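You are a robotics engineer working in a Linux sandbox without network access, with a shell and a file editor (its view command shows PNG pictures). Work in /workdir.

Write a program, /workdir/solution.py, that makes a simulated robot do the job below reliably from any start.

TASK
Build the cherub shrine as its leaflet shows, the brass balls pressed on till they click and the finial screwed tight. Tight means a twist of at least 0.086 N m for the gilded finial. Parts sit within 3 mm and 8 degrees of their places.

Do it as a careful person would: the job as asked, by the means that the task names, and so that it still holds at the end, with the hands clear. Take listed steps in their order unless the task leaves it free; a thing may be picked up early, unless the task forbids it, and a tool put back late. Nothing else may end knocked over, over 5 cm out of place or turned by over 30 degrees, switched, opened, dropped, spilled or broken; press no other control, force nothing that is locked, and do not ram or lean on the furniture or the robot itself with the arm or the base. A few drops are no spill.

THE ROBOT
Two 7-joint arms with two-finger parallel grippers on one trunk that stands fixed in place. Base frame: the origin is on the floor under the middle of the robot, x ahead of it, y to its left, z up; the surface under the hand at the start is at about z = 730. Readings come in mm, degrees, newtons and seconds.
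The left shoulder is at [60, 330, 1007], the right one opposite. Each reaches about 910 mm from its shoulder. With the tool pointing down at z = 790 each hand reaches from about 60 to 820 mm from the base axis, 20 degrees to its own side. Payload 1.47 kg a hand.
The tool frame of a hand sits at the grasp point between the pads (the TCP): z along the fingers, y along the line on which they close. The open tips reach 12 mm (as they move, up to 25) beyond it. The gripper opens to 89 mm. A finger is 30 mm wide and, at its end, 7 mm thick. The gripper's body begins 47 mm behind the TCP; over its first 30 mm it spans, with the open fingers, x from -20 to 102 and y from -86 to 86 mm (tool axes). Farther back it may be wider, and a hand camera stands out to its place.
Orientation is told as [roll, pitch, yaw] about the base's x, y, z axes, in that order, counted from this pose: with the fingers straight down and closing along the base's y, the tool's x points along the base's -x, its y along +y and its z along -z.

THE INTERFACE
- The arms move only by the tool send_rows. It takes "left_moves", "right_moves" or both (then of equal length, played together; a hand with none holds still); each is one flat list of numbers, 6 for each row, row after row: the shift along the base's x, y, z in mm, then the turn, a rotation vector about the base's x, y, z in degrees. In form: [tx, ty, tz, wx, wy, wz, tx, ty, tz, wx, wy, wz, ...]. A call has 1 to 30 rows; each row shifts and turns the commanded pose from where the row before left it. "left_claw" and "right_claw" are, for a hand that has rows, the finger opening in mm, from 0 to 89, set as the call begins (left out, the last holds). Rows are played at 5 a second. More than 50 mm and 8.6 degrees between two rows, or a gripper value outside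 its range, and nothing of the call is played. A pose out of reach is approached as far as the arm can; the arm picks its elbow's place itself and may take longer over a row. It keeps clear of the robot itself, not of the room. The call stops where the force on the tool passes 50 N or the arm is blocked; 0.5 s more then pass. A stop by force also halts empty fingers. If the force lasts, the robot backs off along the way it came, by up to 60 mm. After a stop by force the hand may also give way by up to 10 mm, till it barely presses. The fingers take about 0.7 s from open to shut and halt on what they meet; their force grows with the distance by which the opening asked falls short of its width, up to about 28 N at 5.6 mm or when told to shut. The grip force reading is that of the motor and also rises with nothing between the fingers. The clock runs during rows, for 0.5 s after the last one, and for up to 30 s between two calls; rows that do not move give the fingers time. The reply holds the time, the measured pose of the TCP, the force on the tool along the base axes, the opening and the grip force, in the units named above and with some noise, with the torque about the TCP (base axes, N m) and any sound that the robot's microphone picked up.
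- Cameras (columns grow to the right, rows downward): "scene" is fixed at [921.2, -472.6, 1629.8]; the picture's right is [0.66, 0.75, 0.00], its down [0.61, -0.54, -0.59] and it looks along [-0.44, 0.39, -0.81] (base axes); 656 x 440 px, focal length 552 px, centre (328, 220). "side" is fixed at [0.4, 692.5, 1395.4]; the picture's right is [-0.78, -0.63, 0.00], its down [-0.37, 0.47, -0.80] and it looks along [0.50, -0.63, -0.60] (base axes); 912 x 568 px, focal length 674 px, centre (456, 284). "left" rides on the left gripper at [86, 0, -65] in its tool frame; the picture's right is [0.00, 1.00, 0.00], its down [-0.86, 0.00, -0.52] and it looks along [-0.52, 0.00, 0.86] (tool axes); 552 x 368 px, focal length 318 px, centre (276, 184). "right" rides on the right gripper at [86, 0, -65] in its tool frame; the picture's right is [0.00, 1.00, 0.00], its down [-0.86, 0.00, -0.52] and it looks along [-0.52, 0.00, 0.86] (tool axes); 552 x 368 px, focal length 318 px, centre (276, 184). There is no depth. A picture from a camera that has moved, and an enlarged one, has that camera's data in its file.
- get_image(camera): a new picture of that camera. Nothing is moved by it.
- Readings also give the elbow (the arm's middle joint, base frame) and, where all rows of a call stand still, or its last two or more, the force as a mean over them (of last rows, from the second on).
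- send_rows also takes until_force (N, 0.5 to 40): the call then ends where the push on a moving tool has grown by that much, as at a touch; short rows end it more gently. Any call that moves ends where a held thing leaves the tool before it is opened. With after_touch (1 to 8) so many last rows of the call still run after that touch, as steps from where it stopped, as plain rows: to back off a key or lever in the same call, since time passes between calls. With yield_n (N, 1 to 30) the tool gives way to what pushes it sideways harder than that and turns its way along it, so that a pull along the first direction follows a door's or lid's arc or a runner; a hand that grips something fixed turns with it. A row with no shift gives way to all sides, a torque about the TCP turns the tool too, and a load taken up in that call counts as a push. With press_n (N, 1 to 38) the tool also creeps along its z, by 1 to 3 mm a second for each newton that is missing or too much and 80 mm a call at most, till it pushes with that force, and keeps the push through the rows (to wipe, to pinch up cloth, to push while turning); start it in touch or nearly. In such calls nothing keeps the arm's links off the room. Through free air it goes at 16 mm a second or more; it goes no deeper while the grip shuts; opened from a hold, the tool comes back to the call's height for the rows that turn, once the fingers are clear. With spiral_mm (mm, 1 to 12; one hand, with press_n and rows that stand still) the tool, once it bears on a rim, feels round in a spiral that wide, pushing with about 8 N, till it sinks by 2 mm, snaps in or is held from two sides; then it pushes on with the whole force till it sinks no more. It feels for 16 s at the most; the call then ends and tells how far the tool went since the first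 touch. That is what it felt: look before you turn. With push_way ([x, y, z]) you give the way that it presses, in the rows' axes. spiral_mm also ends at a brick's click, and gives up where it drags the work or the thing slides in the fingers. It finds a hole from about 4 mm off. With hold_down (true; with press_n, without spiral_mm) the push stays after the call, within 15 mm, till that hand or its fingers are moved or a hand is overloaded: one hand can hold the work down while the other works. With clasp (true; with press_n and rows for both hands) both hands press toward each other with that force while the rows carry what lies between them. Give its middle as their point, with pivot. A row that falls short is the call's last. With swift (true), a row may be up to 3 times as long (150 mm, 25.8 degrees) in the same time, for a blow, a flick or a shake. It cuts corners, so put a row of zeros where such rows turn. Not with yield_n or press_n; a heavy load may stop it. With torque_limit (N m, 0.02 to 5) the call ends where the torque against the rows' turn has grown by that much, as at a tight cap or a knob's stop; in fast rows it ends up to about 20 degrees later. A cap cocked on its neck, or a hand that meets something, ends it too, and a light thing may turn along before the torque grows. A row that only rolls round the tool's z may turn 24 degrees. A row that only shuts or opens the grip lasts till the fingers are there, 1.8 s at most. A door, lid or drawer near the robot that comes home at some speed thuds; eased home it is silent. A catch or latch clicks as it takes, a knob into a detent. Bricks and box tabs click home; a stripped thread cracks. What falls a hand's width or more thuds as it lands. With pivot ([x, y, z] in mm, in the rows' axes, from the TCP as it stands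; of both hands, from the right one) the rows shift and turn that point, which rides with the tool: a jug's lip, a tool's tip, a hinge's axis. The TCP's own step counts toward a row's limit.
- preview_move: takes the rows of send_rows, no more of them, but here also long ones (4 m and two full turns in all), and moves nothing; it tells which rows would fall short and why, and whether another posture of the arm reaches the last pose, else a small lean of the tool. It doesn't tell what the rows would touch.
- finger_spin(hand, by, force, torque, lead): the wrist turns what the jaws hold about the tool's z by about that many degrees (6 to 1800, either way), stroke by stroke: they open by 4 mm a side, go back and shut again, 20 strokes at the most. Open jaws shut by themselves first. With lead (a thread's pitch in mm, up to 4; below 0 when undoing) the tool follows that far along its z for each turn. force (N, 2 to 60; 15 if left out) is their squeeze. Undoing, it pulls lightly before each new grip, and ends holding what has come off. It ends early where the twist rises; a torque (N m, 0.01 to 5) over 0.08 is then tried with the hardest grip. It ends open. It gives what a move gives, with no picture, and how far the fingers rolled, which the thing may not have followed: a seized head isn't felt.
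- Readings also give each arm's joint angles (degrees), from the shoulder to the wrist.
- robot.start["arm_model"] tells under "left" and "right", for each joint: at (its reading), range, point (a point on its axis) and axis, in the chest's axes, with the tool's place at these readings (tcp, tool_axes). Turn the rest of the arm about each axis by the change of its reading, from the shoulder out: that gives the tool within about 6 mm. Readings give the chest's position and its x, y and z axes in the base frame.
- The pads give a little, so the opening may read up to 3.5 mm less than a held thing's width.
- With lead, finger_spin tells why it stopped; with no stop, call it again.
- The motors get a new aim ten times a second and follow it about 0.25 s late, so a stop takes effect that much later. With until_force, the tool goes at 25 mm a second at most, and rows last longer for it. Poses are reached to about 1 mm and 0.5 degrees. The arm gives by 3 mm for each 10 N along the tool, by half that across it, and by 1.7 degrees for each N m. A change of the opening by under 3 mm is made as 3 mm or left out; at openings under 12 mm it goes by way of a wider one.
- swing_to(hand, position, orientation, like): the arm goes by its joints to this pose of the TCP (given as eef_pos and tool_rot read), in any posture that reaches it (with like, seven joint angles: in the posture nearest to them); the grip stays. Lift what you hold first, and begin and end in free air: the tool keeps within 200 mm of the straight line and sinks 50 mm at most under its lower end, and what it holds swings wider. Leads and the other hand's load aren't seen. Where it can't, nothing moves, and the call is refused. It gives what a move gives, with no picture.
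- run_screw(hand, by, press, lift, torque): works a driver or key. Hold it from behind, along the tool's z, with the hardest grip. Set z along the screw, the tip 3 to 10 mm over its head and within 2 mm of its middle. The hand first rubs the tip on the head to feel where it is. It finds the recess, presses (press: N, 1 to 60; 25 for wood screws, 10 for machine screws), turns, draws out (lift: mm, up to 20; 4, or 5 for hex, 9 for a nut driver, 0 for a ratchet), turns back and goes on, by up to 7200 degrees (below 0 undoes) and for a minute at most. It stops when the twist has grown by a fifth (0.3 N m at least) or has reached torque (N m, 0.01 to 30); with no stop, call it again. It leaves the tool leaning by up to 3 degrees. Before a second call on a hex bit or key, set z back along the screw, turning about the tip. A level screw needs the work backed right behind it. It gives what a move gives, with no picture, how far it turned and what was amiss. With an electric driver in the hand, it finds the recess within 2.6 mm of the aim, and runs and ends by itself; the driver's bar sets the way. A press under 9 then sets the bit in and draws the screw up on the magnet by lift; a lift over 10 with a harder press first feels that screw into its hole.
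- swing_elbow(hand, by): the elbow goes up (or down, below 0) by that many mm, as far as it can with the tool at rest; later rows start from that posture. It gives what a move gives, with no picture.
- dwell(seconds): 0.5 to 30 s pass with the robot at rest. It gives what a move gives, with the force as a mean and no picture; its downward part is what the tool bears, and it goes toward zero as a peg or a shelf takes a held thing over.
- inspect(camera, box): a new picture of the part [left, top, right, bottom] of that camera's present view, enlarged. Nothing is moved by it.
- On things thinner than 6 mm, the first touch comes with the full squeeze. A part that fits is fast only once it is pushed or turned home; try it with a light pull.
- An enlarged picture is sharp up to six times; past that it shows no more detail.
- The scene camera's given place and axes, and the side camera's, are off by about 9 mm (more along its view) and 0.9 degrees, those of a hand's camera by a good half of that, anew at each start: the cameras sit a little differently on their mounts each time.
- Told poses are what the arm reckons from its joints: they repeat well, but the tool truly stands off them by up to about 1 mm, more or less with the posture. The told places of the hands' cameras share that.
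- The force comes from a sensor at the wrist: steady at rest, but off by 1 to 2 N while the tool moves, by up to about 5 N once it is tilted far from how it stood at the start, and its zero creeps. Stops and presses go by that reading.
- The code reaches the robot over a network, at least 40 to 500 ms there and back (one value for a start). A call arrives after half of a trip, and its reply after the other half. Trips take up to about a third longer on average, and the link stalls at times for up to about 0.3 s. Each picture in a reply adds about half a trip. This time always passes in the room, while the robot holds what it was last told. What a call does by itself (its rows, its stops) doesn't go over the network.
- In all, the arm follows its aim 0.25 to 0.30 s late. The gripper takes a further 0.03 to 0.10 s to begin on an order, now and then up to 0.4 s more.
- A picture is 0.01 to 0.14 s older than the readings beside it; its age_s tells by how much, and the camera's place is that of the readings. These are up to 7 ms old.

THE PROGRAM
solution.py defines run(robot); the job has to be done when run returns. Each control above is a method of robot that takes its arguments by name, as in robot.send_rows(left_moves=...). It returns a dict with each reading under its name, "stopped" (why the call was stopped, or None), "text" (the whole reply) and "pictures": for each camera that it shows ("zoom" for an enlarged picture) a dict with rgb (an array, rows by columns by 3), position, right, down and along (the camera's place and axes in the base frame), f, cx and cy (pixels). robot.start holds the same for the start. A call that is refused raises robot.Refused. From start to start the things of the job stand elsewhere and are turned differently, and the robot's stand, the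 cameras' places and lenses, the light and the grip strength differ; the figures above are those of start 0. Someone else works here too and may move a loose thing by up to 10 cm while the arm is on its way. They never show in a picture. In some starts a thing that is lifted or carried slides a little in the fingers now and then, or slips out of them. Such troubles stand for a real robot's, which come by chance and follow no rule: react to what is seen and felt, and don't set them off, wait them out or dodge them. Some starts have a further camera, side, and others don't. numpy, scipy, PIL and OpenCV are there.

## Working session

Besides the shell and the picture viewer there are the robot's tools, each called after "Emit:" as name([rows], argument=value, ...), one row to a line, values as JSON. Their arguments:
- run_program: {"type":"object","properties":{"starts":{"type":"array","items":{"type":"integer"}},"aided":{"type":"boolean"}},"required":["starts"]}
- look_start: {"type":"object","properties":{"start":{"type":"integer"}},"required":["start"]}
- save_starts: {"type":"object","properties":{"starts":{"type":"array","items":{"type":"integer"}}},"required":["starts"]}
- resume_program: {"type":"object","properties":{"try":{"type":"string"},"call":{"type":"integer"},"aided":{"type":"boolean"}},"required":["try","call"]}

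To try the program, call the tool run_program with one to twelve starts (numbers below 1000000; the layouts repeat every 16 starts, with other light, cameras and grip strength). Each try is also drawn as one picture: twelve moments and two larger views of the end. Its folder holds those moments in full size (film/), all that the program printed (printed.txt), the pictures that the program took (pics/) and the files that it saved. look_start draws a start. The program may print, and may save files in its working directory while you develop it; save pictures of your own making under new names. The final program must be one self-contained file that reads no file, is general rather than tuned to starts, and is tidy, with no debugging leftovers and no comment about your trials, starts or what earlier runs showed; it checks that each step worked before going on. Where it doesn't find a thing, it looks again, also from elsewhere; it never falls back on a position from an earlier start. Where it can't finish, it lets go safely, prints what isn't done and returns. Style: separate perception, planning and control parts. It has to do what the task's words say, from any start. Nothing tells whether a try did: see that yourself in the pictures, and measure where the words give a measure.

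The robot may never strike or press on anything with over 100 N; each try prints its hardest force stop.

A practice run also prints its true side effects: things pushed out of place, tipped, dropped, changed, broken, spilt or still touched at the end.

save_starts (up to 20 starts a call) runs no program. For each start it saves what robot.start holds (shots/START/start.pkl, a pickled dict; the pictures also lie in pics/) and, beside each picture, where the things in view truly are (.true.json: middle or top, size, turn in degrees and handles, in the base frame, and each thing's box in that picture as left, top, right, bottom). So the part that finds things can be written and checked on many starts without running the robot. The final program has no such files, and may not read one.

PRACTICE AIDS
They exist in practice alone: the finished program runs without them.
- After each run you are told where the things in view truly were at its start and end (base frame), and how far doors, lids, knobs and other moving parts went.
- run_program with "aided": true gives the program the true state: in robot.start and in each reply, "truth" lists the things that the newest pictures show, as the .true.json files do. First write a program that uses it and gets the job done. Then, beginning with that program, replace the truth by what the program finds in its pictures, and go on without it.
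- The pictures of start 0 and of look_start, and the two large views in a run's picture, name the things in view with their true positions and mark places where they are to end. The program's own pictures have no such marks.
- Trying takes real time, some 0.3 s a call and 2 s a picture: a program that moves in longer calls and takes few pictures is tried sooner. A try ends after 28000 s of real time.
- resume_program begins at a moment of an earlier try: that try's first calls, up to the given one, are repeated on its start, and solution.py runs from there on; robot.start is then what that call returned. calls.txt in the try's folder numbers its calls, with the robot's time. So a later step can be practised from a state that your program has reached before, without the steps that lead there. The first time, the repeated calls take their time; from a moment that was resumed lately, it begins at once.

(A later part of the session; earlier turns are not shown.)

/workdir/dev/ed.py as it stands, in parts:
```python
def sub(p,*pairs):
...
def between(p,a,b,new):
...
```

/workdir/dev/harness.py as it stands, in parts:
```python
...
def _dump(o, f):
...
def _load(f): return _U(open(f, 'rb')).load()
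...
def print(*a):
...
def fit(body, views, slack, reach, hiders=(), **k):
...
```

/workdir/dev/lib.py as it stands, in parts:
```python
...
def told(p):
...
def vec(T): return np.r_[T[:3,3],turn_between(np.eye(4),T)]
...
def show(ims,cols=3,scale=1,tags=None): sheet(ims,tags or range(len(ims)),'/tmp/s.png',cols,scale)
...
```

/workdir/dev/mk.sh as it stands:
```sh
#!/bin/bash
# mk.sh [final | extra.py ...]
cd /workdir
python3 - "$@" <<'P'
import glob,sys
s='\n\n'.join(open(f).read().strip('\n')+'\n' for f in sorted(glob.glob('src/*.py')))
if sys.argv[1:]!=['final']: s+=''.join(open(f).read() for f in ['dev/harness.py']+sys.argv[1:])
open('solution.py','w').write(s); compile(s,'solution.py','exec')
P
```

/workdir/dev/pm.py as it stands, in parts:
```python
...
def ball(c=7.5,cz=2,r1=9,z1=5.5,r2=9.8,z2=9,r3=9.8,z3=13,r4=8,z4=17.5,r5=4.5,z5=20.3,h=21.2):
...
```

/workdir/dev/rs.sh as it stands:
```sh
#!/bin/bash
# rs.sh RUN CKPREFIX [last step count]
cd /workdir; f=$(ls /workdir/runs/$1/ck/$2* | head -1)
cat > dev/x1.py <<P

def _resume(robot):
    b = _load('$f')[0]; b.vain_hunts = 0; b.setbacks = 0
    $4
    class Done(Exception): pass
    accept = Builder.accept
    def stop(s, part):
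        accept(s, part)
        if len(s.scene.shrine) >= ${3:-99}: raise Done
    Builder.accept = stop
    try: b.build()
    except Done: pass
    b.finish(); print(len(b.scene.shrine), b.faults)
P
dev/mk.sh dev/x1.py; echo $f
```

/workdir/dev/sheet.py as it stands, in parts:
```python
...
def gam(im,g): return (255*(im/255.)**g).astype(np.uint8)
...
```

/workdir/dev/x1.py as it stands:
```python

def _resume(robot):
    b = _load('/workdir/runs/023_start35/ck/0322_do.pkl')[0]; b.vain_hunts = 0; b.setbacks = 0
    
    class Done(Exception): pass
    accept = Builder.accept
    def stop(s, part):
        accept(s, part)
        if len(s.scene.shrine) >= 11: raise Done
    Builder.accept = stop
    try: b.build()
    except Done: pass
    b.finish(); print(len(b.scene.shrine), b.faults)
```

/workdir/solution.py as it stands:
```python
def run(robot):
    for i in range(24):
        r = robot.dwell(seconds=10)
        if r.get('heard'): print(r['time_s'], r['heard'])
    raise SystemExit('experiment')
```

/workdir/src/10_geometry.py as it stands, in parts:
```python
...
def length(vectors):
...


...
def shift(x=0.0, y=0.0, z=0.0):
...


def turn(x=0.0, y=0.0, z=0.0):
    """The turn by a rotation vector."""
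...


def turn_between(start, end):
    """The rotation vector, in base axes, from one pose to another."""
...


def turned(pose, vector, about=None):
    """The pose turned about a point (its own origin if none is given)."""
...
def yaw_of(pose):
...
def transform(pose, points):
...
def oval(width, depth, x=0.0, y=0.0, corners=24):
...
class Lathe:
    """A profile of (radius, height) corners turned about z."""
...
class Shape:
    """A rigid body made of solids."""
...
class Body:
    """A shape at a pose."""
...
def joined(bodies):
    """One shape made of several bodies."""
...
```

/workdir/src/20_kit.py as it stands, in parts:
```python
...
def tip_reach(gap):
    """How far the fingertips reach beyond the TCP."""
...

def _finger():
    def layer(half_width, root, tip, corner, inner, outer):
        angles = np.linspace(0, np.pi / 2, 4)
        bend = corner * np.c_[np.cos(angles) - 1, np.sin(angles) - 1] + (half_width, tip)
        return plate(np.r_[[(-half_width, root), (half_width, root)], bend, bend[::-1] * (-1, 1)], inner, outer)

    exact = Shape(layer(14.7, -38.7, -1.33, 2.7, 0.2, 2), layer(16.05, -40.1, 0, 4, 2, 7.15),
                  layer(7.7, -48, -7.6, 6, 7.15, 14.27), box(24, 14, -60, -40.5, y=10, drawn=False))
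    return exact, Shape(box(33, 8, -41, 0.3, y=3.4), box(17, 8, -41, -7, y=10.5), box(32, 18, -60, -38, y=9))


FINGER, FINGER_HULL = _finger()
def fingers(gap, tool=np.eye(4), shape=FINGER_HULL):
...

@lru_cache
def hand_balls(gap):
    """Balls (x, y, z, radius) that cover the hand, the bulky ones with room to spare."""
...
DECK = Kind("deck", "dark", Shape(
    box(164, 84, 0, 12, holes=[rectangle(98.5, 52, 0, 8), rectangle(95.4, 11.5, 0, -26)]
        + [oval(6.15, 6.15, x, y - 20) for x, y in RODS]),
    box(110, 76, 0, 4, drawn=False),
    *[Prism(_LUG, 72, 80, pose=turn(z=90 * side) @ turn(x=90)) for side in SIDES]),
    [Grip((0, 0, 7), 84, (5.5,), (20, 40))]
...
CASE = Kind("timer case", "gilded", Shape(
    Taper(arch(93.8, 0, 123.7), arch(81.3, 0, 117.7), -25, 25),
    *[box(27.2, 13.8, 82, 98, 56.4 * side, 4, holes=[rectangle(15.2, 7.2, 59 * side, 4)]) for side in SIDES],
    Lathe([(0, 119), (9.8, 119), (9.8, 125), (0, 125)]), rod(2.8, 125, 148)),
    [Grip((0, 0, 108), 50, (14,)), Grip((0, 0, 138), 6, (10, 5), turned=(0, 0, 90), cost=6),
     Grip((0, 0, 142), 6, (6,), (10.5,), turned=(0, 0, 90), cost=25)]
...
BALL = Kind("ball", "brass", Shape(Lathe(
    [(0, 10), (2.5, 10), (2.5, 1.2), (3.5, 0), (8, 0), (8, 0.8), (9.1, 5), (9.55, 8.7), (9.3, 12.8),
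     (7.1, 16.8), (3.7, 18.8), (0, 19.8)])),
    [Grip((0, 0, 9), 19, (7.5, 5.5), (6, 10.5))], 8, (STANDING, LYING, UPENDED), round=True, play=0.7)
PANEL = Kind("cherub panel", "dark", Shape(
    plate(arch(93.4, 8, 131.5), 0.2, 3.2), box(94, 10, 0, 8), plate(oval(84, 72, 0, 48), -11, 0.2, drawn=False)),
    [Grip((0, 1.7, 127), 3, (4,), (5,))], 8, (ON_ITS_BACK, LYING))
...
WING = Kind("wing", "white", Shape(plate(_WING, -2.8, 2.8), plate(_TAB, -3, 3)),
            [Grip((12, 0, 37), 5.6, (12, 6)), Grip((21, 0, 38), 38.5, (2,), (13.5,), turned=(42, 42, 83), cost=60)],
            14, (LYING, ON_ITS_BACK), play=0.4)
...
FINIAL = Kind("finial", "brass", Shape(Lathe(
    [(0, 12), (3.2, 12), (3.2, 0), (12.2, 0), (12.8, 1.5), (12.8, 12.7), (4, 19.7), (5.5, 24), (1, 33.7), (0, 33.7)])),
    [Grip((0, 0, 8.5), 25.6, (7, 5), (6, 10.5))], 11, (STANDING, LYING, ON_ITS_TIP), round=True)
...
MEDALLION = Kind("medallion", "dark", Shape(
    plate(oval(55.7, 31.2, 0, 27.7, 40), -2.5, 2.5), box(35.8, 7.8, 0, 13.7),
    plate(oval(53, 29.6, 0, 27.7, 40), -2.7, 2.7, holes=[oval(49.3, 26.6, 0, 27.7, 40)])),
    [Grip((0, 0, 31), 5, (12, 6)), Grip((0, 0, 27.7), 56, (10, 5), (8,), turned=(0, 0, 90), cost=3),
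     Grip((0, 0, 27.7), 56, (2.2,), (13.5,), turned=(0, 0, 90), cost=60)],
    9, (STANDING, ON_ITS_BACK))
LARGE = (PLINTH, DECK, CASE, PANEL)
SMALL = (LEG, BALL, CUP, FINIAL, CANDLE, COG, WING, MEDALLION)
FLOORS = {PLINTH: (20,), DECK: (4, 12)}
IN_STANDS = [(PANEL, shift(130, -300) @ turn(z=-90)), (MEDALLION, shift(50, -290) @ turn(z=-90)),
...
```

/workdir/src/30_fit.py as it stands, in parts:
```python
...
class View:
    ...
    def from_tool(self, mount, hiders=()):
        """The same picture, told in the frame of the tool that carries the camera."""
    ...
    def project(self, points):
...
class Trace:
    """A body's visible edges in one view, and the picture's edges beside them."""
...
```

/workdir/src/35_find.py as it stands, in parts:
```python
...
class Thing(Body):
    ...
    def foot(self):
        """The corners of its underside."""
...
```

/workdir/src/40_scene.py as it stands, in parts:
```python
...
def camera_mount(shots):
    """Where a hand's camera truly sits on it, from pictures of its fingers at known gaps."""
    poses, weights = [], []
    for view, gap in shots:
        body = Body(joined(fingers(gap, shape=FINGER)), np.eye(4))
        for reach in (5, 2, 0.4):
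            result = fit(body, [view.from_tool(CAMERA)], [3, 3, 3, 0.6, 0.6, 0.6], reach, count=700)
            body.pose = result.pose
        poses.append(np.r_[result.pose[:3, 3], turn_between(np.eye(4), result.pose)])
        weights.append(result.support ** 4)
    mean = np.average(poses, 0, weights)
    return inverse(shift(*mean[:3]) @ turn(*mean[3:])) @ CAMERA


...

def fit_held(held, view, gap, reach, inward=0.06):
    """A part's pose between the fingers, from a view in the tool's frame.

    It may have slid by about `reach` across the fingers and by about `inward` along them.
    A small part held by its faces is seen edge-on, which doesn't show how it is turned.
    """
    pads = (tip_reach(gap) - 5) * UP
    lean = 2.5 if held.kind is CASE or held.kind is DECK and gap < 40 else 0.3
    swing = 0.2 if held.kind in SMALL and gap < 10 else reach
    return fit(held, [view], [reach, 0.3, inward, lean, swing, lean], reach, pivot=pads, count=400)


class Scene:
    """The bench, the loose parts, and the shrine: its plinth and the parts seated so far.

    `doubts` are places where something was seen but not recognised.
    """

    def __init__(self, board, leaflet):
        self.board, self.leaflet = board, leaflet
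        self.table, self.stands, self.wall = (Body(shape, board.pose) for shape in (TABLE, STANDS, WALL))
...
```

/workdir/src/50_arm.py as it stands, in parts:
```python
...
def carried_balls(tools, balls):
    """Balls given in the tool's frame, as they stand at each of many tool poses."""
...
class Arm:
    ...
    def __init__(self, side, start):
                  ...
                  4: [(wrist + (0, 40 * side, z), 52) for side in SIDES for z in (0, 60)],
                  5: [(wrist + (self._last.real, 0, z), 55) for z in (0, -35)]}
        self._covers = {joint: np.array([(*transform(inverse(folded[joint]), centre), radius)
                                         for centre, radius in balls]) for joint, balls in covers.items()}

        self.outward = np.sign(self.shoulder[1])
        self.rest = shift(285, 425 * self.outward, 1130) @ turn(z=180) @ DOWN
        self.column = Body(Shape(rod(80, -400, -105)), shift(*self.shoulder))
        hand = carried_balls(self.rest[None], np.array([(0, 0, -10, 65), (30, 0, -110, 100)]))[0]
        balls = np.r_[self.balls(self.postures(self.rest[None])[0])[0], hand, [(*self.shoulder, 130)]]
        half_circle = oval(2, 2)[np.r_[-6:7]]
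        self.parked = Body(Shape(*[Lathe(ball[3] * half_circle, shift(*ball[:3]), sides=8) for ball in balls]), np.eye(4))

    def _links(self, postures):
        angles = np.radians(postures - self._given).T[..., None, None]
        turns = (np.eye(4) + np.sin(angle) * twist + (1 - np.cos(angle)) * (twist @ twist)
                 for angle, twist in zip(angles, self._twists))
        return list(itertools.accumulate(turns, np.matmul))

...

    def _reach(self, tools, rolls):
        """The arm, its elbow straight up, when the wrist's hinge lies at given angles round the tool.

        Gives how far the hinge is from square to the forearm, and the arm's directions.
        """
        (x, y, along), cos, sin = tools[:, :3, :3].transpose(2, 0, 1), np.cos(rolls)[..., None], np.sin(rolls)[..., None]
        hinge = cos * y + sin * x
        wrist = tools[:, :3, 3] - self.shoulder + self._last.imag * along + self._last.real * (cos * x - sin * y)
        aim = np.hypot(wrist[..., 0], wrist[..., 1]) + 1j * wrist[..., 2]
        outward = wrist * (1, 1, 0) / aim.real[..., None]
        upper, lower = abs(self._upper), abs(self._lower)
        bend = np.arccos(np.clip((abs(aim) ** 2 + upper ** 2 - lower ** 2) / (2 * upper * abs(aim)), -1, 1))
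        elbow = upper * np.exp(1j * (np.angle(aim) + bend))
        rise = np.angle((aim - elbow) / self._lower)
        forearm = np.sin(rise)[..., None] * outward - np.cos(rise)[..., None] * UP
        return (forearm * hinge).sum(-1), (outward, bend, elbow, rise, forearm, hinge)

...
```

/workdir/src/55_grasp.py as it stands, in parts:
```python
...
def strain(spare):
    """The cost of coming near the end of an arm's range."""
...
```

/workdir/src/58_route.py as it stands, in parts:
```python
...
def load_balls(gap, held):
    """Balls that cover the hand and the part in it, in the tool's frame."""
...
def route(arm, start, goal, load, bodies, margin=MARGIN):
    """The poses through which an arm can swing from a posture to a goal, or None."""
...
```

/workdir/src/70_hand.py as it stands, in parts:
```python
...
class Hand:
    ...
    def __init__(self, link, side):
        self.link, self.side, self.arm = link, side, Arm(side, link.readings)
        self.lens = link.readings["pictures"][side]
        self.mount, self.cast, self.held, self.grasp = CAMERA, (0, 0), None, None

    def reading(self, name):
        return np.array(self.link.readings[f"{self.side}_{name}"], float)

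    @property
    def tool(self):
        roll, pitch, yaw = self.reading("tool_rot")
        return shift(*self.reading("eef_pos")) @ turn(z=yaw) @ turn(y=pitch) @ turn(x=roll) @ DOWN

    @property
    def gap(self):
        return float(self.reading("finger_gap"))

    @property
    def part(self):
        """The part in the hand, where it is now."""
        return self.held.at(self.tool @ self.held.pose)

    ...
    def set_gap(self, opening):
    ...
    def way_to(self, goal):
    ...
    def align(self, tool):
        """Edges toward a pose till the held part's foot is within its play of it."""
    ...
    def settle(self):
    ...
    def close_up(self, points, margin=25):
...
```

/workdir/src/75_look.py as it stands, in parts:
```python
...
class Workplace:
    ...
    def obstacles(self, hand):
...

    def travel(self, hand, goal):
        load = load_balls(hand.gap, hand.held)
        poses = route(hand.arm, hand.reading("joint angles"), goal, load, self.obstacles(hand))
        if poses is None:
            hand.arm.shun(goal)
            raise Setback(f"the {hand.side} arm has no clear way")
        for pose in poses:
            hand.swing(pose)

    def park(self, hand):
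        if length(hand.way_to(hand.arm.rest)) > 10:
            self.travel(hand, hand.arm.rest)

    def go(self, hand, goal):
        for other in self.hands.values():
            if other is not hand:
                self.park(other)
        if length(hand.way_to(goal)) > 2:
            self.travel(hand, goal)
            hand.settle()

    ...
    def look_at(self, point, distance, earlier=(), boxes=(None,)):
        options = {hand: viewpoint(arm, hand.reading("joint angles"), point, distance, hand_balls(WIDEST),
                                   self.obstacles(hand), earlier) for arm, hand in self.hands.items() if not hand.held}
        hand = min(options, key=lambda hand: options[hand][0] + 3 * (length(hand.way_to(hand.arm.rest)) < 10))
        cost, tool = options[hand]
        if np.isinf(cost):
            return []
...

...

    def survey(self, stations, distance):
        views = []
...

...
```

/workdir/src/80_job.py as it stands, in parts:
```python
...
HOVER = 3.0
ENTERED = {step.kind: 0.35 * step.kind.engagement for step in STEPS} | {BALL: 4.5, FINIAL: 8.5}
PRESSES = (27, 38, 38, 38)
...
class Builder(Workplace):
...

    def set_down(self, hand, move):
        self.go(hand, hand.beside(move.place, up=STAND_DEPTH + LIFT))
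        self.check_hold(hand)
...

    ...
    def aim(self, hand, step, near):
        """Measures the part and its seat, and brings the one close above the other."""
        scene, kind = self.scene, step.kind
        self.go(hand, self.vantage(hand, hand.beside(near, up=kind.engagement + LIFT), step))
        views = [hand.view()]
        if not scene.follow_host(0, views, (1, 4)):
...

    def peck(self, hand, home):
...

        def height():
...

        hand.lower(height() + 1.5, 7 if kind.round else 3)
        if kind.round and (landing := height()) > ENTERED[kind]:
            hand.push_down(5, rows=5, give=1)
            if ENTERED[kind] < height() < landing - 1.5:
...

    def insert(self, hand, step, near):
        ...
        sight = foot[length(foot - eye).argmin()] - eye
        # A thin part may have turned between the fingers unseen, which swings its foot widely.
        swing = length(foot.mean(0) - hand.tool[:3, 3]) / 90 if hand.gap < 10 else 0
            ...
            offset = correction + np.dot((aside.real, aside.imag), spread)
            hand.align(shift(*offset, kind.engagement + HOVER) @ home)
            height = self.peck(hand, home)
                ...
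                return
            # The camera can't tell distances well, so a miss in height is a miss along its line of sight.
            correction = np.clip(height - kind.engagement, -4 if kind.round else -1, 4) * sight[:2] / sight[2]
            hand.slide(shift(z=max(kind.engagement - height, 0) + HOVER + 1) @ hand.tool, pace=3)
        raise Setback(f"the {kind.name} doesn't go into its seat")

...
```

```bash
cd /workdir/dev; cat > /tmp/x.py <<'P'
from ed import *
between('src/50_arm.py','''        hand = carried_balls(self.rest[None]''','''    def _links''','''        self.parked = self.body(self.postures(self.rest[None])[0][0])

''')
sub('src/50_arm.py','''    def _reach(self''','''    def body(self, posture):
        """The arm and its hand as an obstacle."""
        hand = carried_balls(self.tools(posture[None]), np.array([(0, 0, -10, 65), (30, 0, -110, 100)]))[0]
        balls = np.r_[self.balls(posture[None])[0], hand, [(*self.shoulder, 130)]]
        half_circle = oval(2, 2)[np.r_[-6:7]]
        return Body(Shape(*[Lathe(ball[3] * half_circle, shift(*ball[:3]), sides=8) for ball in balls]), np.eye(4))

    def _reach(self''')
open('../src/58_route.py','a').write('''

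def showing(arm, start, held):
    """The poses in which one hand holds a part up, leaning as it does, and the other one sees it from the side."""
    here = arm.tools(start[None])[0]
    here[:3, 3] = 420, 150 * arm.outward, 1130
    tools = np.array([turned(here, (0, 0, yaw - yaw_of(here @ turn(z=90)))) for yaw in (-90, 90)])
    postures, spare = arm.postures(tools)
    tool = tools[(strain(spare) + abs(postures - start).max(1) / 55).argmin()]
    sight = shift(*transform(tool, held.middle)) @ turn(z=90 * arm.outward) @ DOWN @ turn(y=-55)
    return tool, sight @ shift(z=-330) @ turn(z=90) @ inverse(CAMERA)
''')
sub('src/70_hand.py','''    @property
    def part(self):''','''    @property
    def resting(self):
        return length(self.way_to(self.arm.rest)) < 10

    @property
    def part(self):''')
sub('src/75_look.py','''    def travel(self, hand, goal):
        load = load_balls(hand.gap, hand.held)
        poses = route(hand.arm, hand.reading("joint angles"), goal, load, self.obstacles(hand))
''','''    def other(self, hand):
        return next(other for other in self.hands.values() if other is not hand)

    def travel(self, hand, goal):
        other, bodies = self.other(hand), self.obstacles(hand)
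        if not other.resting:
            bodies += [other.arm.body(other.reading("joint angles")), *([other.part] if other.held else [])]
        poses = route(hand.arm, hand.reading("joint angles"), goal, load_balls(hand.gap, hand.held), bodies)
''','''        if length(hand.way_to(hand.arm.rest)) > 10:
            self.travel(hand, hand.arm.rest)''','''        if not hand.resting:
            self.travel(hand, hand.arm.rest)''',
'''        for other in self.hands.values():
            if other is not hand:
                self.park(other)
''','''        self.park(self.other(hand))
''','''3 * (length(hand.way_to(hand.arm.rest)) < 10))''','''3 * hand.resting)''',
'''    def survey(self''','''    def show(self, hand):
        """The other hand's view of the part in a hand, told in the holder's frame."""
        other = self.other(hand)
        holding, looking = showing(hand.arm, hand.reading("joint angles"), hand.held)
        self.go(hand, holding)
        other.set_gap(70)
        self.travel(other, looking)
        other.settle()
        view = other.close_up(np.r_[hand.part.corners, [transform(hand.tool, -20 * UP)]])
        return view.from_tool(inverse(hand.tool) @ view.pose, fingers(hand.gap))

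    def survey(self''')
P
python3 - < /tmp/x.py
cd ..; ls runs/027_start45/ck | sed -n 28,50p | tr '\n' ' '; ls runs/027_start43/ck | sed -n 30,45p| tr '\n' ' '
```

```text
0269_do.pkl 0277_seat.pkl 0285_insert.pkl 0294_do.pkl 0302_seat.pkl 0312_insert.pkl 0318_do.pkl 0327_seat.pkl 0337_insert.pkl 0347_check_seat.pkl 0347_do.pkl 0356_do.pkl 0366_seat.pkl 0375_insert.pkl 0422_recover.pkl 0423_do.pkl 0423_seat.pkl 0431_insert.pkl 0512_recover.pkl 0513_do.pkl 0513_seat.pkl 0521_insert.pkl 0533_check_seat.pkl 0295_seat.pkl 0303_insert.pkl 0311_do.pkl 0320_seat.pkl 0331_insert.pkl 0343_do.pkl 0352_seat.pkl 0362_insert.pkl 0386_recover.pkl 0387_do.pkl 0387_seat.pkl 0396_insert.pkl 0427_recover.pkl 0428_do.pkl 0428_seat.pkl 0437_insert.pkl 
```

```bash
cd /workdir; cat > dev/x2.py <<'P'

def _resume(robot):
    b, hand = _load('/workdir/runs/027_start45/ck/0366_seat.pkl')[:2]
    v = b.show(hand); own = hand.close_up(hand.part.corners).from_tool(hand.mount, fingers(hand.gap))
    _dump((hand.held, hand.gap, v, own), 'show.pkl')
    b.park(b.other(hand))
P
dev/mk.sh dev/x2.py
```

```text
(no output)
```

Emit:
resume_program(try="027_start45", call=366)

```text
start 45: the program ran to its end; ended at 619 s after 9 calls; force stops 0; side effects: shrine wing1 is still touched; picture: runs/029_start45/film.png
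truly, at the start (base frame, mm): black plinth middle [537.0, 29.0, 777.0], turned 2.0 degrees; turned leg middle [578.0, 132.0, 757.0], turned -45.0 degrees; turned leg middle [393.0, 157.0, 757.0], turned -33.0 degrees; turned leg middle [501.0, 404.0, 757.0], turned 73.0 degrees; turned leg middle [299.0, 237.0, 741.0], turned -85.0 degrees; black deck middle [480.0, 275.0, 757.0], turned -90.0 degrees; gilded timer case middle [615.0, 384.0, 816.0], turned 11.0 degrees; cherub panel middle [617.0, -250.0, 807.0], turned -90.0 degrees; resin wing middle [610.0, -122.0, 775.0], turned -90.0 degrees; candle cup middle [350.0, -353.0, 742.0], turned 1.0 degrees; little candle middle [369.0, 23.0, 766.0], turned -167.0 degrees; resin wing middle [540.0, -122.0, 775.0], turned -90.0 degrees; candle cup middle [628.0, -348.0, 741.0], turned 0.0 degrees; little candle middle [506.0, -312.0, 766.0], turned 64.0 degrees; halo cog middle [634.0, 167.0, 748.0], turned 44.0 degrees; oval medallion middle [540.0, -240.0, 764.0], turned -90.0 degrees
truly, at the end (base frame, mm): black plinth middle [538.0, 29.0, 777.0], turned 2.0 degrees; turned leg middle [606.0, 82.0, 777.0], turned -45.0 degrees; turned leg middle [466.0, 76.0, 777.0], turned -2.0 degrees; turned leg middle [468.0, 17.0, 777.0], turned 58.0 degrees; turned leg middle [608.0, 22.0, 777.0], turned 149.0 degrees; black deck middle [537.0, 49.0, 807.0], turned 2.0 degrees; gilded timer case middle [537.0, 57.0, 870.0], turned 2.0 degrees; cherub panel middle [538.0, 20.0, 861.0], turned 2.0 degrees; resin wing middle [610.0, -122.0, 775.0], turned -90.0 degrees; candle cup middle [350.0, -353.0, 742.0], turned 1.0 degrees; little candle middle [369.0, 23.0, 766.0], turned -167.0 degrees; resin wing middle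 [432.0, 150.0, 1107.0], turned 0.0 degrees; candle cup middle [628.0, -348.0, 741.0], turned 0.0 degrees; little candle middle [506.0, -312.0, 766.0], turned 64.0 degrees; halo cog middle [634.0, 167.0, 748.0], turned 44.0 degrees; oval medallion middle [540.0, -240.0, 764.0], turned -90.0 degrees
calls 9 robot s 618.9 real 16 cpu 1
```

```bash
cd /workdir/dev; cat lib.py | head -50; cat > /tmp/x.py <<'P'
from lib import *
held,gap,v,own=ld('/workdir/runs/029_start45/show.pkl')
v.doubt=1
ims=[]
for views in ([v],[v,own]):
  for reach in (2,5,9):
    r=fit(held,views,[6,.3,6,.3,8,.3],reach,pivot=(tip_reach(gap)-5)*UP,count=400)
    print(len(views),reach,round(r.support,2),(held.at(r.pose).foot.mean(0)-held.foot.mean(0)).round(2),turn_between(held.pose,r.pose).round(2))
im=v.rgb.copy()
for b,c in ((held,(255,0,0)),(held.at(r.pose),(0,90,255)),*[(f,(0,255,0)) for f in fingers(gap,shape=FINGER)]):
    vv=copy.copy(v); vv.hiders=[]
    t=Trace(b,vv,[],500)
    for u in np.round(v.project(transform(b.pose,t.points))).astype(int): im[u[1],u[0]]=c
cv2.imwrite('/tmp/s.png',np.hstack([v.rgb,im])[...,::-1])
P
python3 - < /tmp/x.py
```

```text
import glob,sys,pickle,time,os
sys.path.insert(0,'/workdir/dev')
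for _f in sorted(glob.glob('/workdir/src/*.py')): exec(compile(open(_f).read(),_f,'exec'))
exec(compile(open('/workdir/dev/harness.py').read(),'harness','exec')); print=_print; ld=_load; dump=_dump; desc=_desc; ovl=_draw
from sheet import sheet,gam
np.set_printoptions(precision=2,suppress=True,linewidth=170)
def rectify(p,T,xr,yr,s,g=0.6,tick=10):
    X,Y=np.meshgrid(np.arange(xr[0],xr[1],1/s),np.arange(yr[1],yr[0],-1/s))
    W=transform(inverse(p['T'])@T,np.stack([X,Y,0*X],-1))
    uv=W[...,:2]/W[...,2:]*p['f']+[p['cx']-.5,p['cy']-.5]
    im=gam(cv2.remap(p['rgb'],uv.astype('f'),None,cv2.INTER_CUBIC),g); o=im.copy()
    for x in range(-1000,1000,tick):
        if xr[0]<x<xr[1]:
            u=int(round((x-xr[0])*s)); o[:,u]=(255,0,0) if x==0 else (0,255,255)
            if x%(2*tick)==0: cv2.putText(im,str(x),(u-8,im.shape[0]-3),0,.35,(255,0,0),1)
        if yr[0]<x<yr[1]:
            v=int(round((yr[1]-x)*s)); o[v]=(255,0,0) if x==0 else (0,255,255)
            if x%(2*tick)==0: cv2.putText(im,str(x),(0,v+3),0,.35,(255,0,0),1)
    return cv2.addWeighted(im,.8,o,.2,0)
def told(p):
    T=np.eye(4); T[:3]=np.column_stack([p[k] for k in("right","down","along","position")]); return T
def vec(T): return np.r_[T[:3,3],turn_between(np.eye(4),T)]
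def mat(x): return shift(*x[:3])@turn(*x[3:])
def load(s): return pickle.load(open(glob.glob(f'/workdir/runs/00[67]_start{s}/data.pkl')[0],'rb'))
def mkview(p,mount):
    T=told(p)@inverse(CAMERA); T[:3,3]=p['read'][p['cam']+'_eef_pos']
    v=View(p,T@mount,fingers(p['read'][p['cam']+'_finger_gap'],T)); v.tool=T; v.tag=p['tag']; v.cam=p['cam']; return v

def survey_data(s):
    M=pickle.load(open('/workdir/dev/mounts.pkl','rb')); D=load(s); V=[mkview(p,M[s,p['cam']]) for p in D['pics']]
    cast={v.cam:colour_cast(v) for v in V if v.tag=='over'}
    for v in V: v.cast=cast[v.cam]; v.doubt=.6
    return D,V
def rundir(a): return sorted(glob.glob('/workdir/runs/*'+a if '_' in str(a) else f'/workdir/runs/*_start{a}'))[-1]
def ldf(run,pat,sub='fits'): return ld(sorted(glob.glob(f'{rundir(run)}/{sub}/*{pat}*.pkl'))[0])
def zoom(view,point,mm,bodies=(),hiders=(),g=.5,size=500):
    """crop of about mm width round a 3D point, with the bodies' edges dotted"""
    c=view.project(np.array(point,float)); k=size/(mm/view.pixel_size(np.array(point,float))); o=size/2-k*c
    im=cv2.warpAffine(gam(view.rgb,g),np.c_[k*np.eye(2),o],(size,size),flags=cv2.INTER_CUBIC)
    for b,col in zip(bodies,[(255,0,0),(0,255,0),(0,90,255),(255,255,0)]*9):
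        t=Trace(b,view,[h for h in (*hiders,*bodies) if h is not b],1500)
        for u in np.round(view.project(transform(b.pose,t.points))*k+o).astype(int):
            if 0<=u[0]<size and 0<=u[1]<size: im[u[1],u[0]]=col
    return im
def show(ims,cols=3,scale=1,tags=None): sheet(ims,tags or range(len(ims)),'/tmp/s.png',cols,scale)
def trace_find():
    """print every recognise() made by find()"""
    def rec(g,v,h,r):
        t,res=_recognise(g,v,h,r); top=_sys._getframe(1).f_locals.get('top',0)
        print('   try top %.2f'%top,desc(g[0]),len(g),'views',len(v),'->',desc(t),'ext %.0f'%res.extent); return t,res
1 2 0.51 [-0.56 -0.32  4.56] [ 0.47 -1.47  0.23]
1 5 0.51 [-0.56 -0.32  4.56] [ 0.47 -1.46  0.23]
1 9 0.51 [-0.56 -0.32  4.56] [ 0.48 -1.46  0.23]
2 2 0.51 [0.31 0.22 3.78] [ 0.14 -1.69 -0.1 ]
2 5 0.51 [0.25 0.28 3.78] [ 0.1  -1.73 -0.13]
2 9 0.51 [0.28 0.27 3.77] [ 0.11 -1.72 -0.13]
```

View /tmp/s.png

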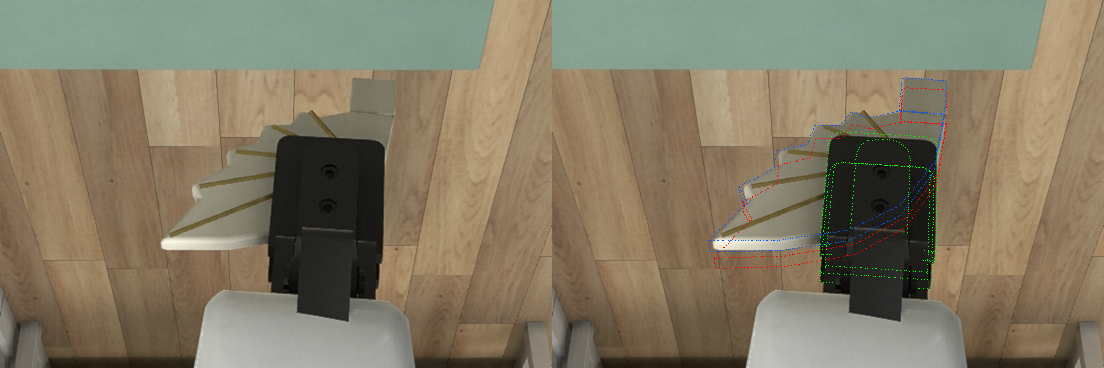

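```bash
cd /workdir/dev; cat > /tmp/x.py <<'P'
from lib import *
import sys
def go(run):
    held,gap,v,own=ld(f'/workdir/runs/{run}/show.pkl')
    for reach in (1,2,4):
        r=fit(Body(joined(fingers(gap,shape=FINGER)),np.eye(4)),[v.from_tool(v.pose)],[1.5,1.5,1.5,.3,.3,.3],reach,[held],count=700)
        print('fingers',reach,round(r.support,2),vec(r.pose))
    v.pose=inverse(r.pose)@v.pose
    for views in ([v],[v,own]):
      for reach in (2,6):
        r=fit(held,views,[6,.2,6,.3,8,.3],reach,pivot=(tip_reach(gap)-5)*UP,count=400)
        print(len(views),reach,round(r.support,2),(held.at(r.pose).foot.mean(0)-held.foot.mean(0)).round(2),turn_between(held.pose,r.pose).round(2))
        if len(views)==1: r1=r
    im=gam(v.rgb,.6)
    for b,c in ((held.at(r1.pose),(255,0,0)),*[(f,(0,255,0)) for f in fingers(gap,shape=FINGER)]):
        t=Trace(b,v.from_tool(v.pose),[held],500)
        for u in np.round(v.project(transform(b.pose,t.points))).astype(int): im[u[1],u[0]]=c
    return im
if __name__=='__main__': show([go(r) for r in sys.argv[1:]],2)
P
cp /tmp/x.py t_show.py; python3 t_show.py 029_start45
cd ..; sed -i "s#027_start45/ck/0366#027_start43/ck/0352#" dev/x2.py; dev/mk.sh dev/x2.py; grep -h "CK.*seat medallion" runs/027_start33/log.txt
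```

```text
fingers 1 0.52 [ 0.08 -1.66  0.04  0.04  0.16 -0.05]
fingers 2 0.51 [ 0.08 -1.65  0.03  0.04  0.16 -0.05]
fingers 4 0.52 [ 0.08 -1.66  0.04  0.04  0.15 -0.05]
1 2 0.48 [-0.83  0.04  5.54] [ 0.09 -1.84  0.05]
1 6 0.48 [-0.82  0.03  5.55] [ 0.1  -1.84  0.05]
2 2 0.49 [-0.8  0.2  5.5] [-0.03 -1.83 -0.01]
2 6 0.49 [-0.81  0.24  5.45] [-0.06 -1.89 -0.05]
CK 595 seat medallion
```

Emit:
resume_program(try="027_start43", call=352)

```text
start 43: the program ran to its end; ended at 549 s after 8 calls; force stops 0; side effects: shrine panel is still touched; picture: runs/030_start43/film.png
truly, at the start (base frame, mm): black plinth middle [475.0, 100.0, 777.0], turned -90.0 degrees; turned leg middle [385.0, 435.0, 757.0], turned -176.0 degrees; turned leg middle [237.0, 340.0, 740.0], turned -90.0 degrees; turned leg middle [242.0, 248.0, 740.0], turned 88.0 degrees; turned leg middle [239.0, 389.0, 740.0], turned 91.0 degrees; black deck middle [430.0, 325.0, 757.0], turned -90.0 degrees; gilded timer case middle [598.0, 467.0, 816.0], turned 172.0 degrees; cherub panel middle [567.0, -200.0, 807.0], turned -90.0 degrees; resin wing middle [560.0, -72.0, 775.0], turned -90.0 degrees; candle cup middle [301.0, -103.0, 753.0], turned -31.0 degrees; little candle middle [582.0, 41.0, 766.0], turned -28.0 degrees; resin wing middle [490.0, -72.0, 775.0], turned -90.0 degrees; candle cup middle [307.0, -234.0, 753.0], turned -174.0 degrees; little candle middle [452.0, -293.0, 754.0], turned -83.0 degrees; halo cog middle [562.0, 260.0, 748.0], turned -94.0 degrees; oval medallion middle [490.0, -190.0, 764.0], turned -90.0 degrees
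truly, at the end (base frame, mm): black plinth middle [475.0, 99.0, 777.0], turned -90.0 degrees; turned leg middle [525.0, 169.0, 777.0], turned -42.0 degrees; turned leg middle [465.0, 29.0, 777.0], turned 91.0 degrees; turned leg middle [525.0, 29.0, 777.0], turned -124.0 degrees; turned leg middle [465.0, 169.0, 777.0], turned 177.0 degrees; black deck middle [495.0, 99.0, 807.0], turned -90.0 degrees; gilded timer case middle [503.0, 99.0, 870.0], turned -91.0 degrees; cherub panel middle [419.0, -144.0, 1048.0], turned -180.0 degrees; resin wing middle [560.0, -72.0, 775.0], turned -90.0 degrees; candle cup middle [301.0, -103.0, 753.0], turned -31.0 degrees; little candle middle [582.0, 41.0, 766.0], turned -28.0 degrees; resin wing middle [490.0, -72.0, 775.0], turned -90.0 degrees; candle cup middle [307.0, -234.0, 753.0], turned -174.0 degrees; little candle middle [452.0, -293.0, 754.0], turned -83.0 degrees; halo cog middle [562.0, 260.0, 748.0], turned -94.0 degrees; oval medallion middle [490.0, -190.0, 764.0], turned -90.0 degrees
calls 8 robot s 548.6 real 14 cpu 1
```

```bash
cd /workdir/dev; python3 t_show.py 029_start45 030_start43 | tail -7
```

```text
fingers 1 0.57 [-0.57  1.91  1.2   0.02 -0.05 -0.  ]
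fingers 2 0.57 [-0.57  1.91  1.2   0.02 -0.05 -0.  ]
fingers 4 0.57 [-0.57  1.91  1.2   0.02 -0.05 -0.  ]
1 2 0.75 [-1.95 -0.86 -0.38] [ 0.33 -0.28  0.02]
1 6 0.75 [-1.95 -0.87 -0.38] [ 0.33 -0.28  0.01]
2 2 0.7 [-1.99 -1.17 -0.47] [ 0.45 -0.32  0.25]
2 6 0.7 [-2.   -1.16 -0.46] [ 0.45 -0.33  0.23]
```

View /tmp/s.png

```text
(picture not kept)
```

```bash
cd /workdir/dev; cat > /tmp/x.py <<'P'
from ed import *
between('src/40_scene.py','def fit_held(','class Scene:','''def fit_held(held, view, gap, reach, inward=0.06):
    """A part's pose between the fingers, from the hand's own view in the tool's frame.

    It may have slid by about `reach` across the fingers and by about `inward` along them.
    If it is seen edge-on, only its lean can be told.
    """
    lean = 2.5 if held.kind is CASE or held.kind is DECK and gap < 40 else 0.3
    slack = [0, 0.3, 0, lean, 0, lean] if edge_on(held, gap) else [reach, 0.3, inward, lean, reach, lean]
    return fit(held, [view], slack, reach, pivot=pad_middle(gap), count=400)


def fit_face(held, view, gap):
    """A flat part's pose between the fingers, from a view of its face that shows them too."""
    hand = fit(jaws(gap), [view], [1.5, 1.5, 1.5, 0.3, 0.3, 0.3], 3, [held], count=700)
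    view = view.from_tool(inverse(hand.pose) @ view.pose, fingers(gap))
    fits = [fit(held, [view], [6, 0, 6, 0, 8, 0], reach, pivot=pad_middle(gap), count=400) for reach in (2, 6, 12)]
    return max(fits, key=lambda result: result.support)


''')
sub('src/40_scene.py','''        body = Body(joined(fingers(gap, shape=FINGER)), np.eye(4))
''','''        body = jaws(gap)
''','''def fit_held(''','''def edge_on(held, gap):
    """Whether a part is flat and held by its faces, so that the hand's own camera sees just its edge."""
    return held.kind in FLAT and gap < 10


def fit_held(''')
sub('src/20_kit.py','''@lru_cache
def hand_balls''','''def jaws(gap):
    """Both fingers in full detail, in the tool's frame."""
    return Body(joined(fingers(gap, shape=FINGER)), np.eye(4))


@lru_cache
def hand_balls''','''def _finger():''','''def pad_middle(gap):
    return (tip_reach(gap) - 5) * UP


def _finger():''','''FLOORS = {''','''FLAT = (PANEL, WING, MEDALLION)
FLOORS = {''')
sub('src/75_look.py','''view.from_tool(inverse(hand.tool) @ view.pose, fingers(hand.gap))''','''view.from_tool(inverse(hand.tool) @ view.pose)''')
sub('src/80_job.py','''    def set_down(self, hand, move):
''','''    def check_face(self, hand):
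        """Has the other hand measure how a flat part sits between the fingers."""
        if edge_on(hand.held, hand.gap):
            result = fit_face(hand.held, self.show(hand), hand.gap)
            if result.support > 0.25:
                hand.held = hand.held.at(result.pose)

    def set_down(self, hand, move):
        self.check_face(hand)
''','''        scene, kind = self.scene, step.kind
        self.go(hand, self.vantage''','''        scene, kind = self.scene, step.kind
        self.check_face(hand)
        self.go(hand, self.vantage''',
'''{BALL: 4.5, FINIAL: 8.5}''','''{BALL: 4.5, WING: 9, FINIAL: 8.5}''',
'''        if kind.round and (landing := height()) > ENTERED[kind]:
''','''        landing = height()
        if landing > ENTERED[kind] if kind.round else 2.5 < landing < kind.engagement - 3.5:
''')
between('src/80_job.py','''        # A thin part may have turned''','''            hand.align(shift''','''        flat = edge_on(hand.held, hand.gap)
        correction, asides = np.zeros(2), 3 if flat or kind in LARGE else 7
        for number in (0, 0, *(np.arange(asides) + asides * self.setbacks) % 21 + 1):
            aside = 0.45 * np.sqrt(number) * np.exp(2.4j * number)
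            offset = correction + (aside.real, aside.imag)
''')
sub('src/80_job.py','''            # The camera can't tell distances well, so a miss in height is a miss along its line of sight.
            correction = np.clip(height - kind.engagement, -4 if kind.round else -1, 4) * sight[:2] / sight[2]
''','''            if not flat:  # One camera can't tell distances well, so a miss in height is one along its line of sight.
                correction = np.clip(height - kind.engagement, -4 if kind.round else -1, 4) * sight[:2] / sight[2]
''')
P
python3 - < /tmp/x.py; cd ..; dev/rs.sh 027_start43 0352_seat 14
```

```text
/workdir/runs/027_start43/ck/0352_seat.pkl
```

Emit:
resume_program(try="027_start43", call=352)

```text
start 43: the program ran to its end; ended at 545 s after 6 calls; force stops 0; side effects: shrine panel is still touched; picture: runs/031_start43/film.png
truly, at the start (base frame, mm): black plinth middle [475.0, 100.0, 777.0], turned -90.0 degrees; turned leg middle [385.0, 435.0, 757.0], turned -176.0 degrees; turned leg middle [237.0, 340.0, 740.0], turned -90.0 degrees; turned leg middle [242.0, 248.0, 740.0], turned 88.0 degrees; turned leg middle [239.0, 389.0, 740.0], turned 91.0 degrees; black deck middle [430.0, 325.0, 757.0], turned -90.0 degrees; gilded timer case middle [598.0, 467.0, 816.0], turned 172.0 degrees; cherub panel middle [567.0, -200.0, 807.0], turned -90.0 degrees; resin wing middle [560.0, -72.0, 775.0], turned -90.0 degrees; candle cup middle [301.0, -103.0, 753.0], turned -31.0 degrees; little candle middle [582.0, 41.0, 766.0], turned -28.0 degrees; resin wing middle [490.0, -72.0, 775.0], turned -90.0 degrees; candle cup middle [307.0, -234.0, 753.0], turned -174.0 degrees; little candle middle [452.0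, -293.0, 754.0], turned -83.0 degrees; halo cog middle [562.0, 260.0, 748.0], turned -94.0 degrees; oval medallion middle [490.0, -190.0, 764.0], turned -90.0 degrees
truly, at the end (base frame, mm): black plinth middle [475.0, 99.0, 777.0], turned -90.0 degrees; turned leg middle [525.0, 169.0, 777.0], turned -42.0 degrees; turned leg middle [465.0, 29.0, 777.0], turned 91.0 degrees; turned leg middle [465.0, 169.0, 777.0], turned 177.0 degrees; black deck middle [495.0, 99.0, 807.0], turned -90.0 degrees; gilded timer case middle [503.0, 99.0, 870.0], turned -91.0 degrees; cherub panel middle [420.0, -144.0, 1048.0], turned 180.0 degrees; resin wing middle [560.0, -72.0, 775.0], turned -90.0 degrees; candle cup middle [301.0, -103.0, 753.0], turned -31.0 degrees; little candle middle [582.0, 41.0, 766.0], turned -28.0 degrees; resin wing middle [490.0, -72.0, 775.0], turned -90.0 degrees; candle cup middle [307.0, -234.0, 753.0], turned -174.0 degrees; little candle middle [452.0, -293.0, 754.0], turned -83.0 degrees; halo cog middle [562.0, 260.0, 748.0], turned -94.0 degrees; oval medallion middle [490.0, -190.0, 764.0], turned -90.0 degrees; brass ball middle [525.0, 29.0, 815.0], turned 7.0 degrees
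6 , 0.3, 0.3], 3, [held], count=700)
  File "solution.py", line 2363, in fit
    if 'robot' in _H and who not in ('fitted', 'camera_mount'): _note(who, body, r, views, hiders, (body, views, slack, reach, hiders, k, r))
                                                                ~~~~~^^^^^^^^^^^^^^^^^^^^^^^^^^^^^^^^^^^^^^^^^^^^^^^^^^^^^^^^^^^^^^^^^^^^^^^^
  File "solution.py", line 2354, in _note
    _H['k'] += 1; os.makedirs('fits', exist_ok=True); name = f"fits/{_H['n']:04d}_{_H['k']:03d}_{tag}_{body.kind.name.split()[-1]}"
                                                                                                       ^^^^^^^^^
AttributeError: 'Body' object has no attribute 'kind'

calls 6 robot s 544.8 real 11 cpu 1
```

```bash
cd /workdir; sed -i "s/and who not in ('fitted', 'camera_mount'):/and who != 'fitted' and hasattr(body, 'kind'):/" dev/harness.py; dev/rs.sh 027_start43 0352_seat 14
```

```text
/workdir/runs/027_start43/ck/0352_seat.pkl
```

Emit:
resume_program(try="027_start43", call=352)

```text
start 43: the program ran to its end; ended at 698 s after 118 calls; force stops 0; side effects: none; picture: runs/032_start43/film.png
truly, at the start (base frame, mm): black plinth middle [475.0, 100.0, 777.0], turned -90.0 degrees; turned leg middle [385.0, 435.0, 757.0], turned -176.0 degrees; turned leg middle [237.0, 340.0, 740.0], turned -90.0 degrees; turned leg middle [242.0, 248.0, 740.0], turned 88.0 degrees; turned leg middle [239.0, 389.0, 740.0], turned 91.0 degrees; black deck middle [430.0, 325.0, 757.0], turned -90.0 degrees; gilded timer case middle [598.0, 467.0, 816.0], turned 172.0 degrees; cherub panel middle [567.0, -200.0, 807.0], turned -90.0 degrees; resin wing middle [560.0, -72.0, 775.0], turned -90.0 degrees; candle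 cup middle [301.0, -103.0, 753.0], turned -31.0 degrees; little candle middle [582.0, 41.0, 766.0], turned -28.0 degrees; resin wing middle [490.0, -72.0, 775.0], turned -90.0 degrees; candle cup middle [307.0, -234.0, 753.0], turned -174.0 degrees; little candle middle [452.0, -293.0, 754.0], turned -83.0 degrees; halo cog middle [562.0, 260.0, 748.0], turned -94.0 degrees; oval medallion middle [490.0, -190.0, 764.0], turned -90.0 degrees
truly, at the end (base frame, mm): black plinth middle [475.0, 99.0, 777.0], turned -90.0 degrees; turned leg middle [525.0, 169.0, 777.0], turned -42.0 degrees; turned leg middle [465.0, 29.0, 777.0], turned 91.0 degrees; turned leg middle [465.0, 169.0, 777.0], turned 177.0 degrees; black deck middle [495.0, 99.0, 807.0], turned -90.0 degrees; gilded timer case middle [503.0, 99.0, 870.0], turned -91.0 degrees; cherub panel middle [466.0, 100.0, 861.0], turned -90.0 degrees; resin wing middle [508.0, 185.0, 913.0], turned 89.0 degrees; candle cup middle [301.0, -103.0, 753.0], turned -31.0 degrees; little candle middle [582.0, 41.0, 766.0], turned -28.0 degrees; resin wing middle [506.0, 12.0, 913.0], turned -91.0 degrees; candle cup middle [307.0, -234.0, 753.0], turned -174.0 degrees; little candle middle [452.0, -293.0, 754.0], turned -83.0 degrees; halo cog middle [562.0, 260.0, 748.0], turned -94.0 degrees; oval medallion middle [490.0, -190.0, 764.0], turned -90.0 degrees; brass ball middle [525.0, 29.0, 815.0], turned 7.0 degrees
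118 14 []
calls 118 robot s 698.1 real 193 cpu 5
```

```bash
cd /workdir; grep -E ">>|fit_face|FIT.*(listcomp|glance)|CK.*(seat|recover)" runs/032_start43/log.txt | grep -v follow_host | cut -c1-140; dev/rs.sh 027_start45 0366_seat 14
```

```text
CK 0 seat cherub panel
  FIT 0006_001_fit_face_panel sup 0.70 ext 523 moved [-1.64 -0.    0.01  0.   -0.3  -0.  ]
  FIT 0006_002_fit_face_panel sup 0.70 ext 523 moved [-1.64 -0.   -0.    0.   -0.29 -0.  ]
  FIT 0006_003_fit_face_panel sup 0.70 ext 523 moved [-1.64 -0.   -0.    0.   -0.3  -0.  ]
>> peck cherub panel rim [ 0.09  0.6  -5.77 -0.31  0.38  0.1 ]
>> peck cherub panel rim [-0.41  0.4  -5.67 -0.01  0.19  0.1 ]
>> peck cherub panel IN [ 0.69 -0.3   1.53 -0.11  0.19  0.1 ]
  FIT 0044_014_glance_at_panel sup 0.56 ext 262 moved [ 0.77  0.99 -0.    0.   -0.    0.64]
CK 54 seat wing
  FIT 0061_017_fit_face_wing sup 0.41 ext 249 moved [ 0.01  0.    0.61 -0.   -0.04 -0.  ]
  FIT 0061_018_fit_face_wing sup 0.40 ext 249 moved [ 0.01  0.    0.61 -0.   -0.04 -0.  ]
  FIT 0061_019_fit_face_wing sup 0.41 ext 249 moved [ 0.01  0.    0.61 -0.   -0.04 -0.  ]
>> peck wing IN [-0.21  0.22  0.38 -0.14  0.26  0.01]
  FIT 0078_030_glance_at_wing sup 0.64 ext 177 moved [-0.07 -2.1   0.    0.    0.   -0.13]
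CK 78 check_seat wing
CK 95 seat wing
  FIT 0101_041_fit_face_wing sup 0.11 ext 239 moved [ 4.63 -0.    2.68 -0.   -6.01  0.  ]
  FIT 0101_042_fit_face_wing sup 0.44 ext 262 moved [-1.48  0.    8.83 -0.    6.37  0.  ]
  FIT 0101_043_fit_face_wing sup 0.44 ext 262 moved [-1.48  0.    8.83 -0.    6.37  0.  ]
>> peck wing IN [-0.43 -0.06  0.58 -0.24 -0.29  0.33]
  FIT 0117_054_glance_at_wing sup 0.54 ext 270 moved [ 0.49 -0.52  0.   -0.   -0.   -0.07]
>> 14 []
/workdir/runs/027_start45/ck/0366_seat.pkl
```

Emit:
resume_program(try="027_start45", call=366)

```text
start 45: the program ran to its end; ended at 772 s after 114 calls; force stops 0; side effects: none; picture: runs/033_start45/film.png
truly, at the start (base frame, mm): black plinth middle [537.0, 29.0, 777.0], turned 2.0 degrees; turned leg middle [578.0, 132.0, 757.0], turned -45.0 degrees; turned leg middle [393.0, 157.0, 757.0], turned -33.0 degrees; turned leg middle [501.0, 404.0, 757.0], turned 73.0 degrees; turned leg middle [299.0, 237.0, 741.0], turned -85.0 degrees; black deck middle [480.0, 275.0, 757.0], turned -90.0 degrees; gilded timer case middle [615.0, 384.0, 816.0], turned 11.0 degrees; cherub panel middle [617.0, -250.0, 807.0], turned -90.0 degrees; resin wing middle [610.0, -122.0, 775.0], turned -90.0 degrees; candle cup middle [350.0, -353.0, 742.0], turned 1.0 degrees; little candle middle [369.0, 23.0, 766.0], turned -167.0 degrees; resin wing middle [540.0, -122.0, 775.0], turned -90.0 degrees; candle cup middle [628.0, -348.0, 741.0], turned 0.0 degrees; little candle middle [506.0, -312.0, 766.0], turned 64.0 degrees; halo cog middle [634.0, 167.0, 748.0], turned 44.0 degrees; oval medallion middle [540.0, -240.0, 764.0], turned -90.0 degrees
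truly, at the end (base frame, mm): black plinth middle [538.0, 29.0, 777.0], turned 2.0 degrees; turned leg middle [606.0, 82.0, 777.0], turned -45.0 degrees; turned leg middle [466.0, 76.0, 777.0], turned -2.0 degrees; turned leg middle [468.0, 17.0, 777.0], turned 58.0 degrees; turned leg middle [608.0, 22.0, 777.0], turned 149.0 degrees; black deck middle [537.0, 49.0, 807.0], turned 2.0 degrees; gilded timer case middle [537.0, 57.0, 870.0], turned 1.0 degrees; cherub panel middle [538.0, 20.0, 861.0], turned 2.0 degrees; resin wing middle [451.0, 59.0, 913.0], turned -179.0 degrees; candle cup middle [350.0, -353.0, 742.0], turned 1.0 degrees; little candle middle [369.0, 23.0, 766.0], turned -167.0 degrees; resin wing middle [623.0, 63.0, 913.0], turned 1.0 degrees; candle cup middle [628.0, -348.0, 741.0], turned 0.0 degrees; little candle middle [506.0, -312.0, 766.0], turned 64.0 degrees; halo cog middle [634.0, 167.0, 748.0], turned 44.0 degrees; oval medallion middle [540.0, -240.0, 764.0], turned -90.0 degrees
50 Step 12: the wing doesn't go into its seat.
114 14 []
calls 114 robot s 772.2 real 204 cpu 3
```

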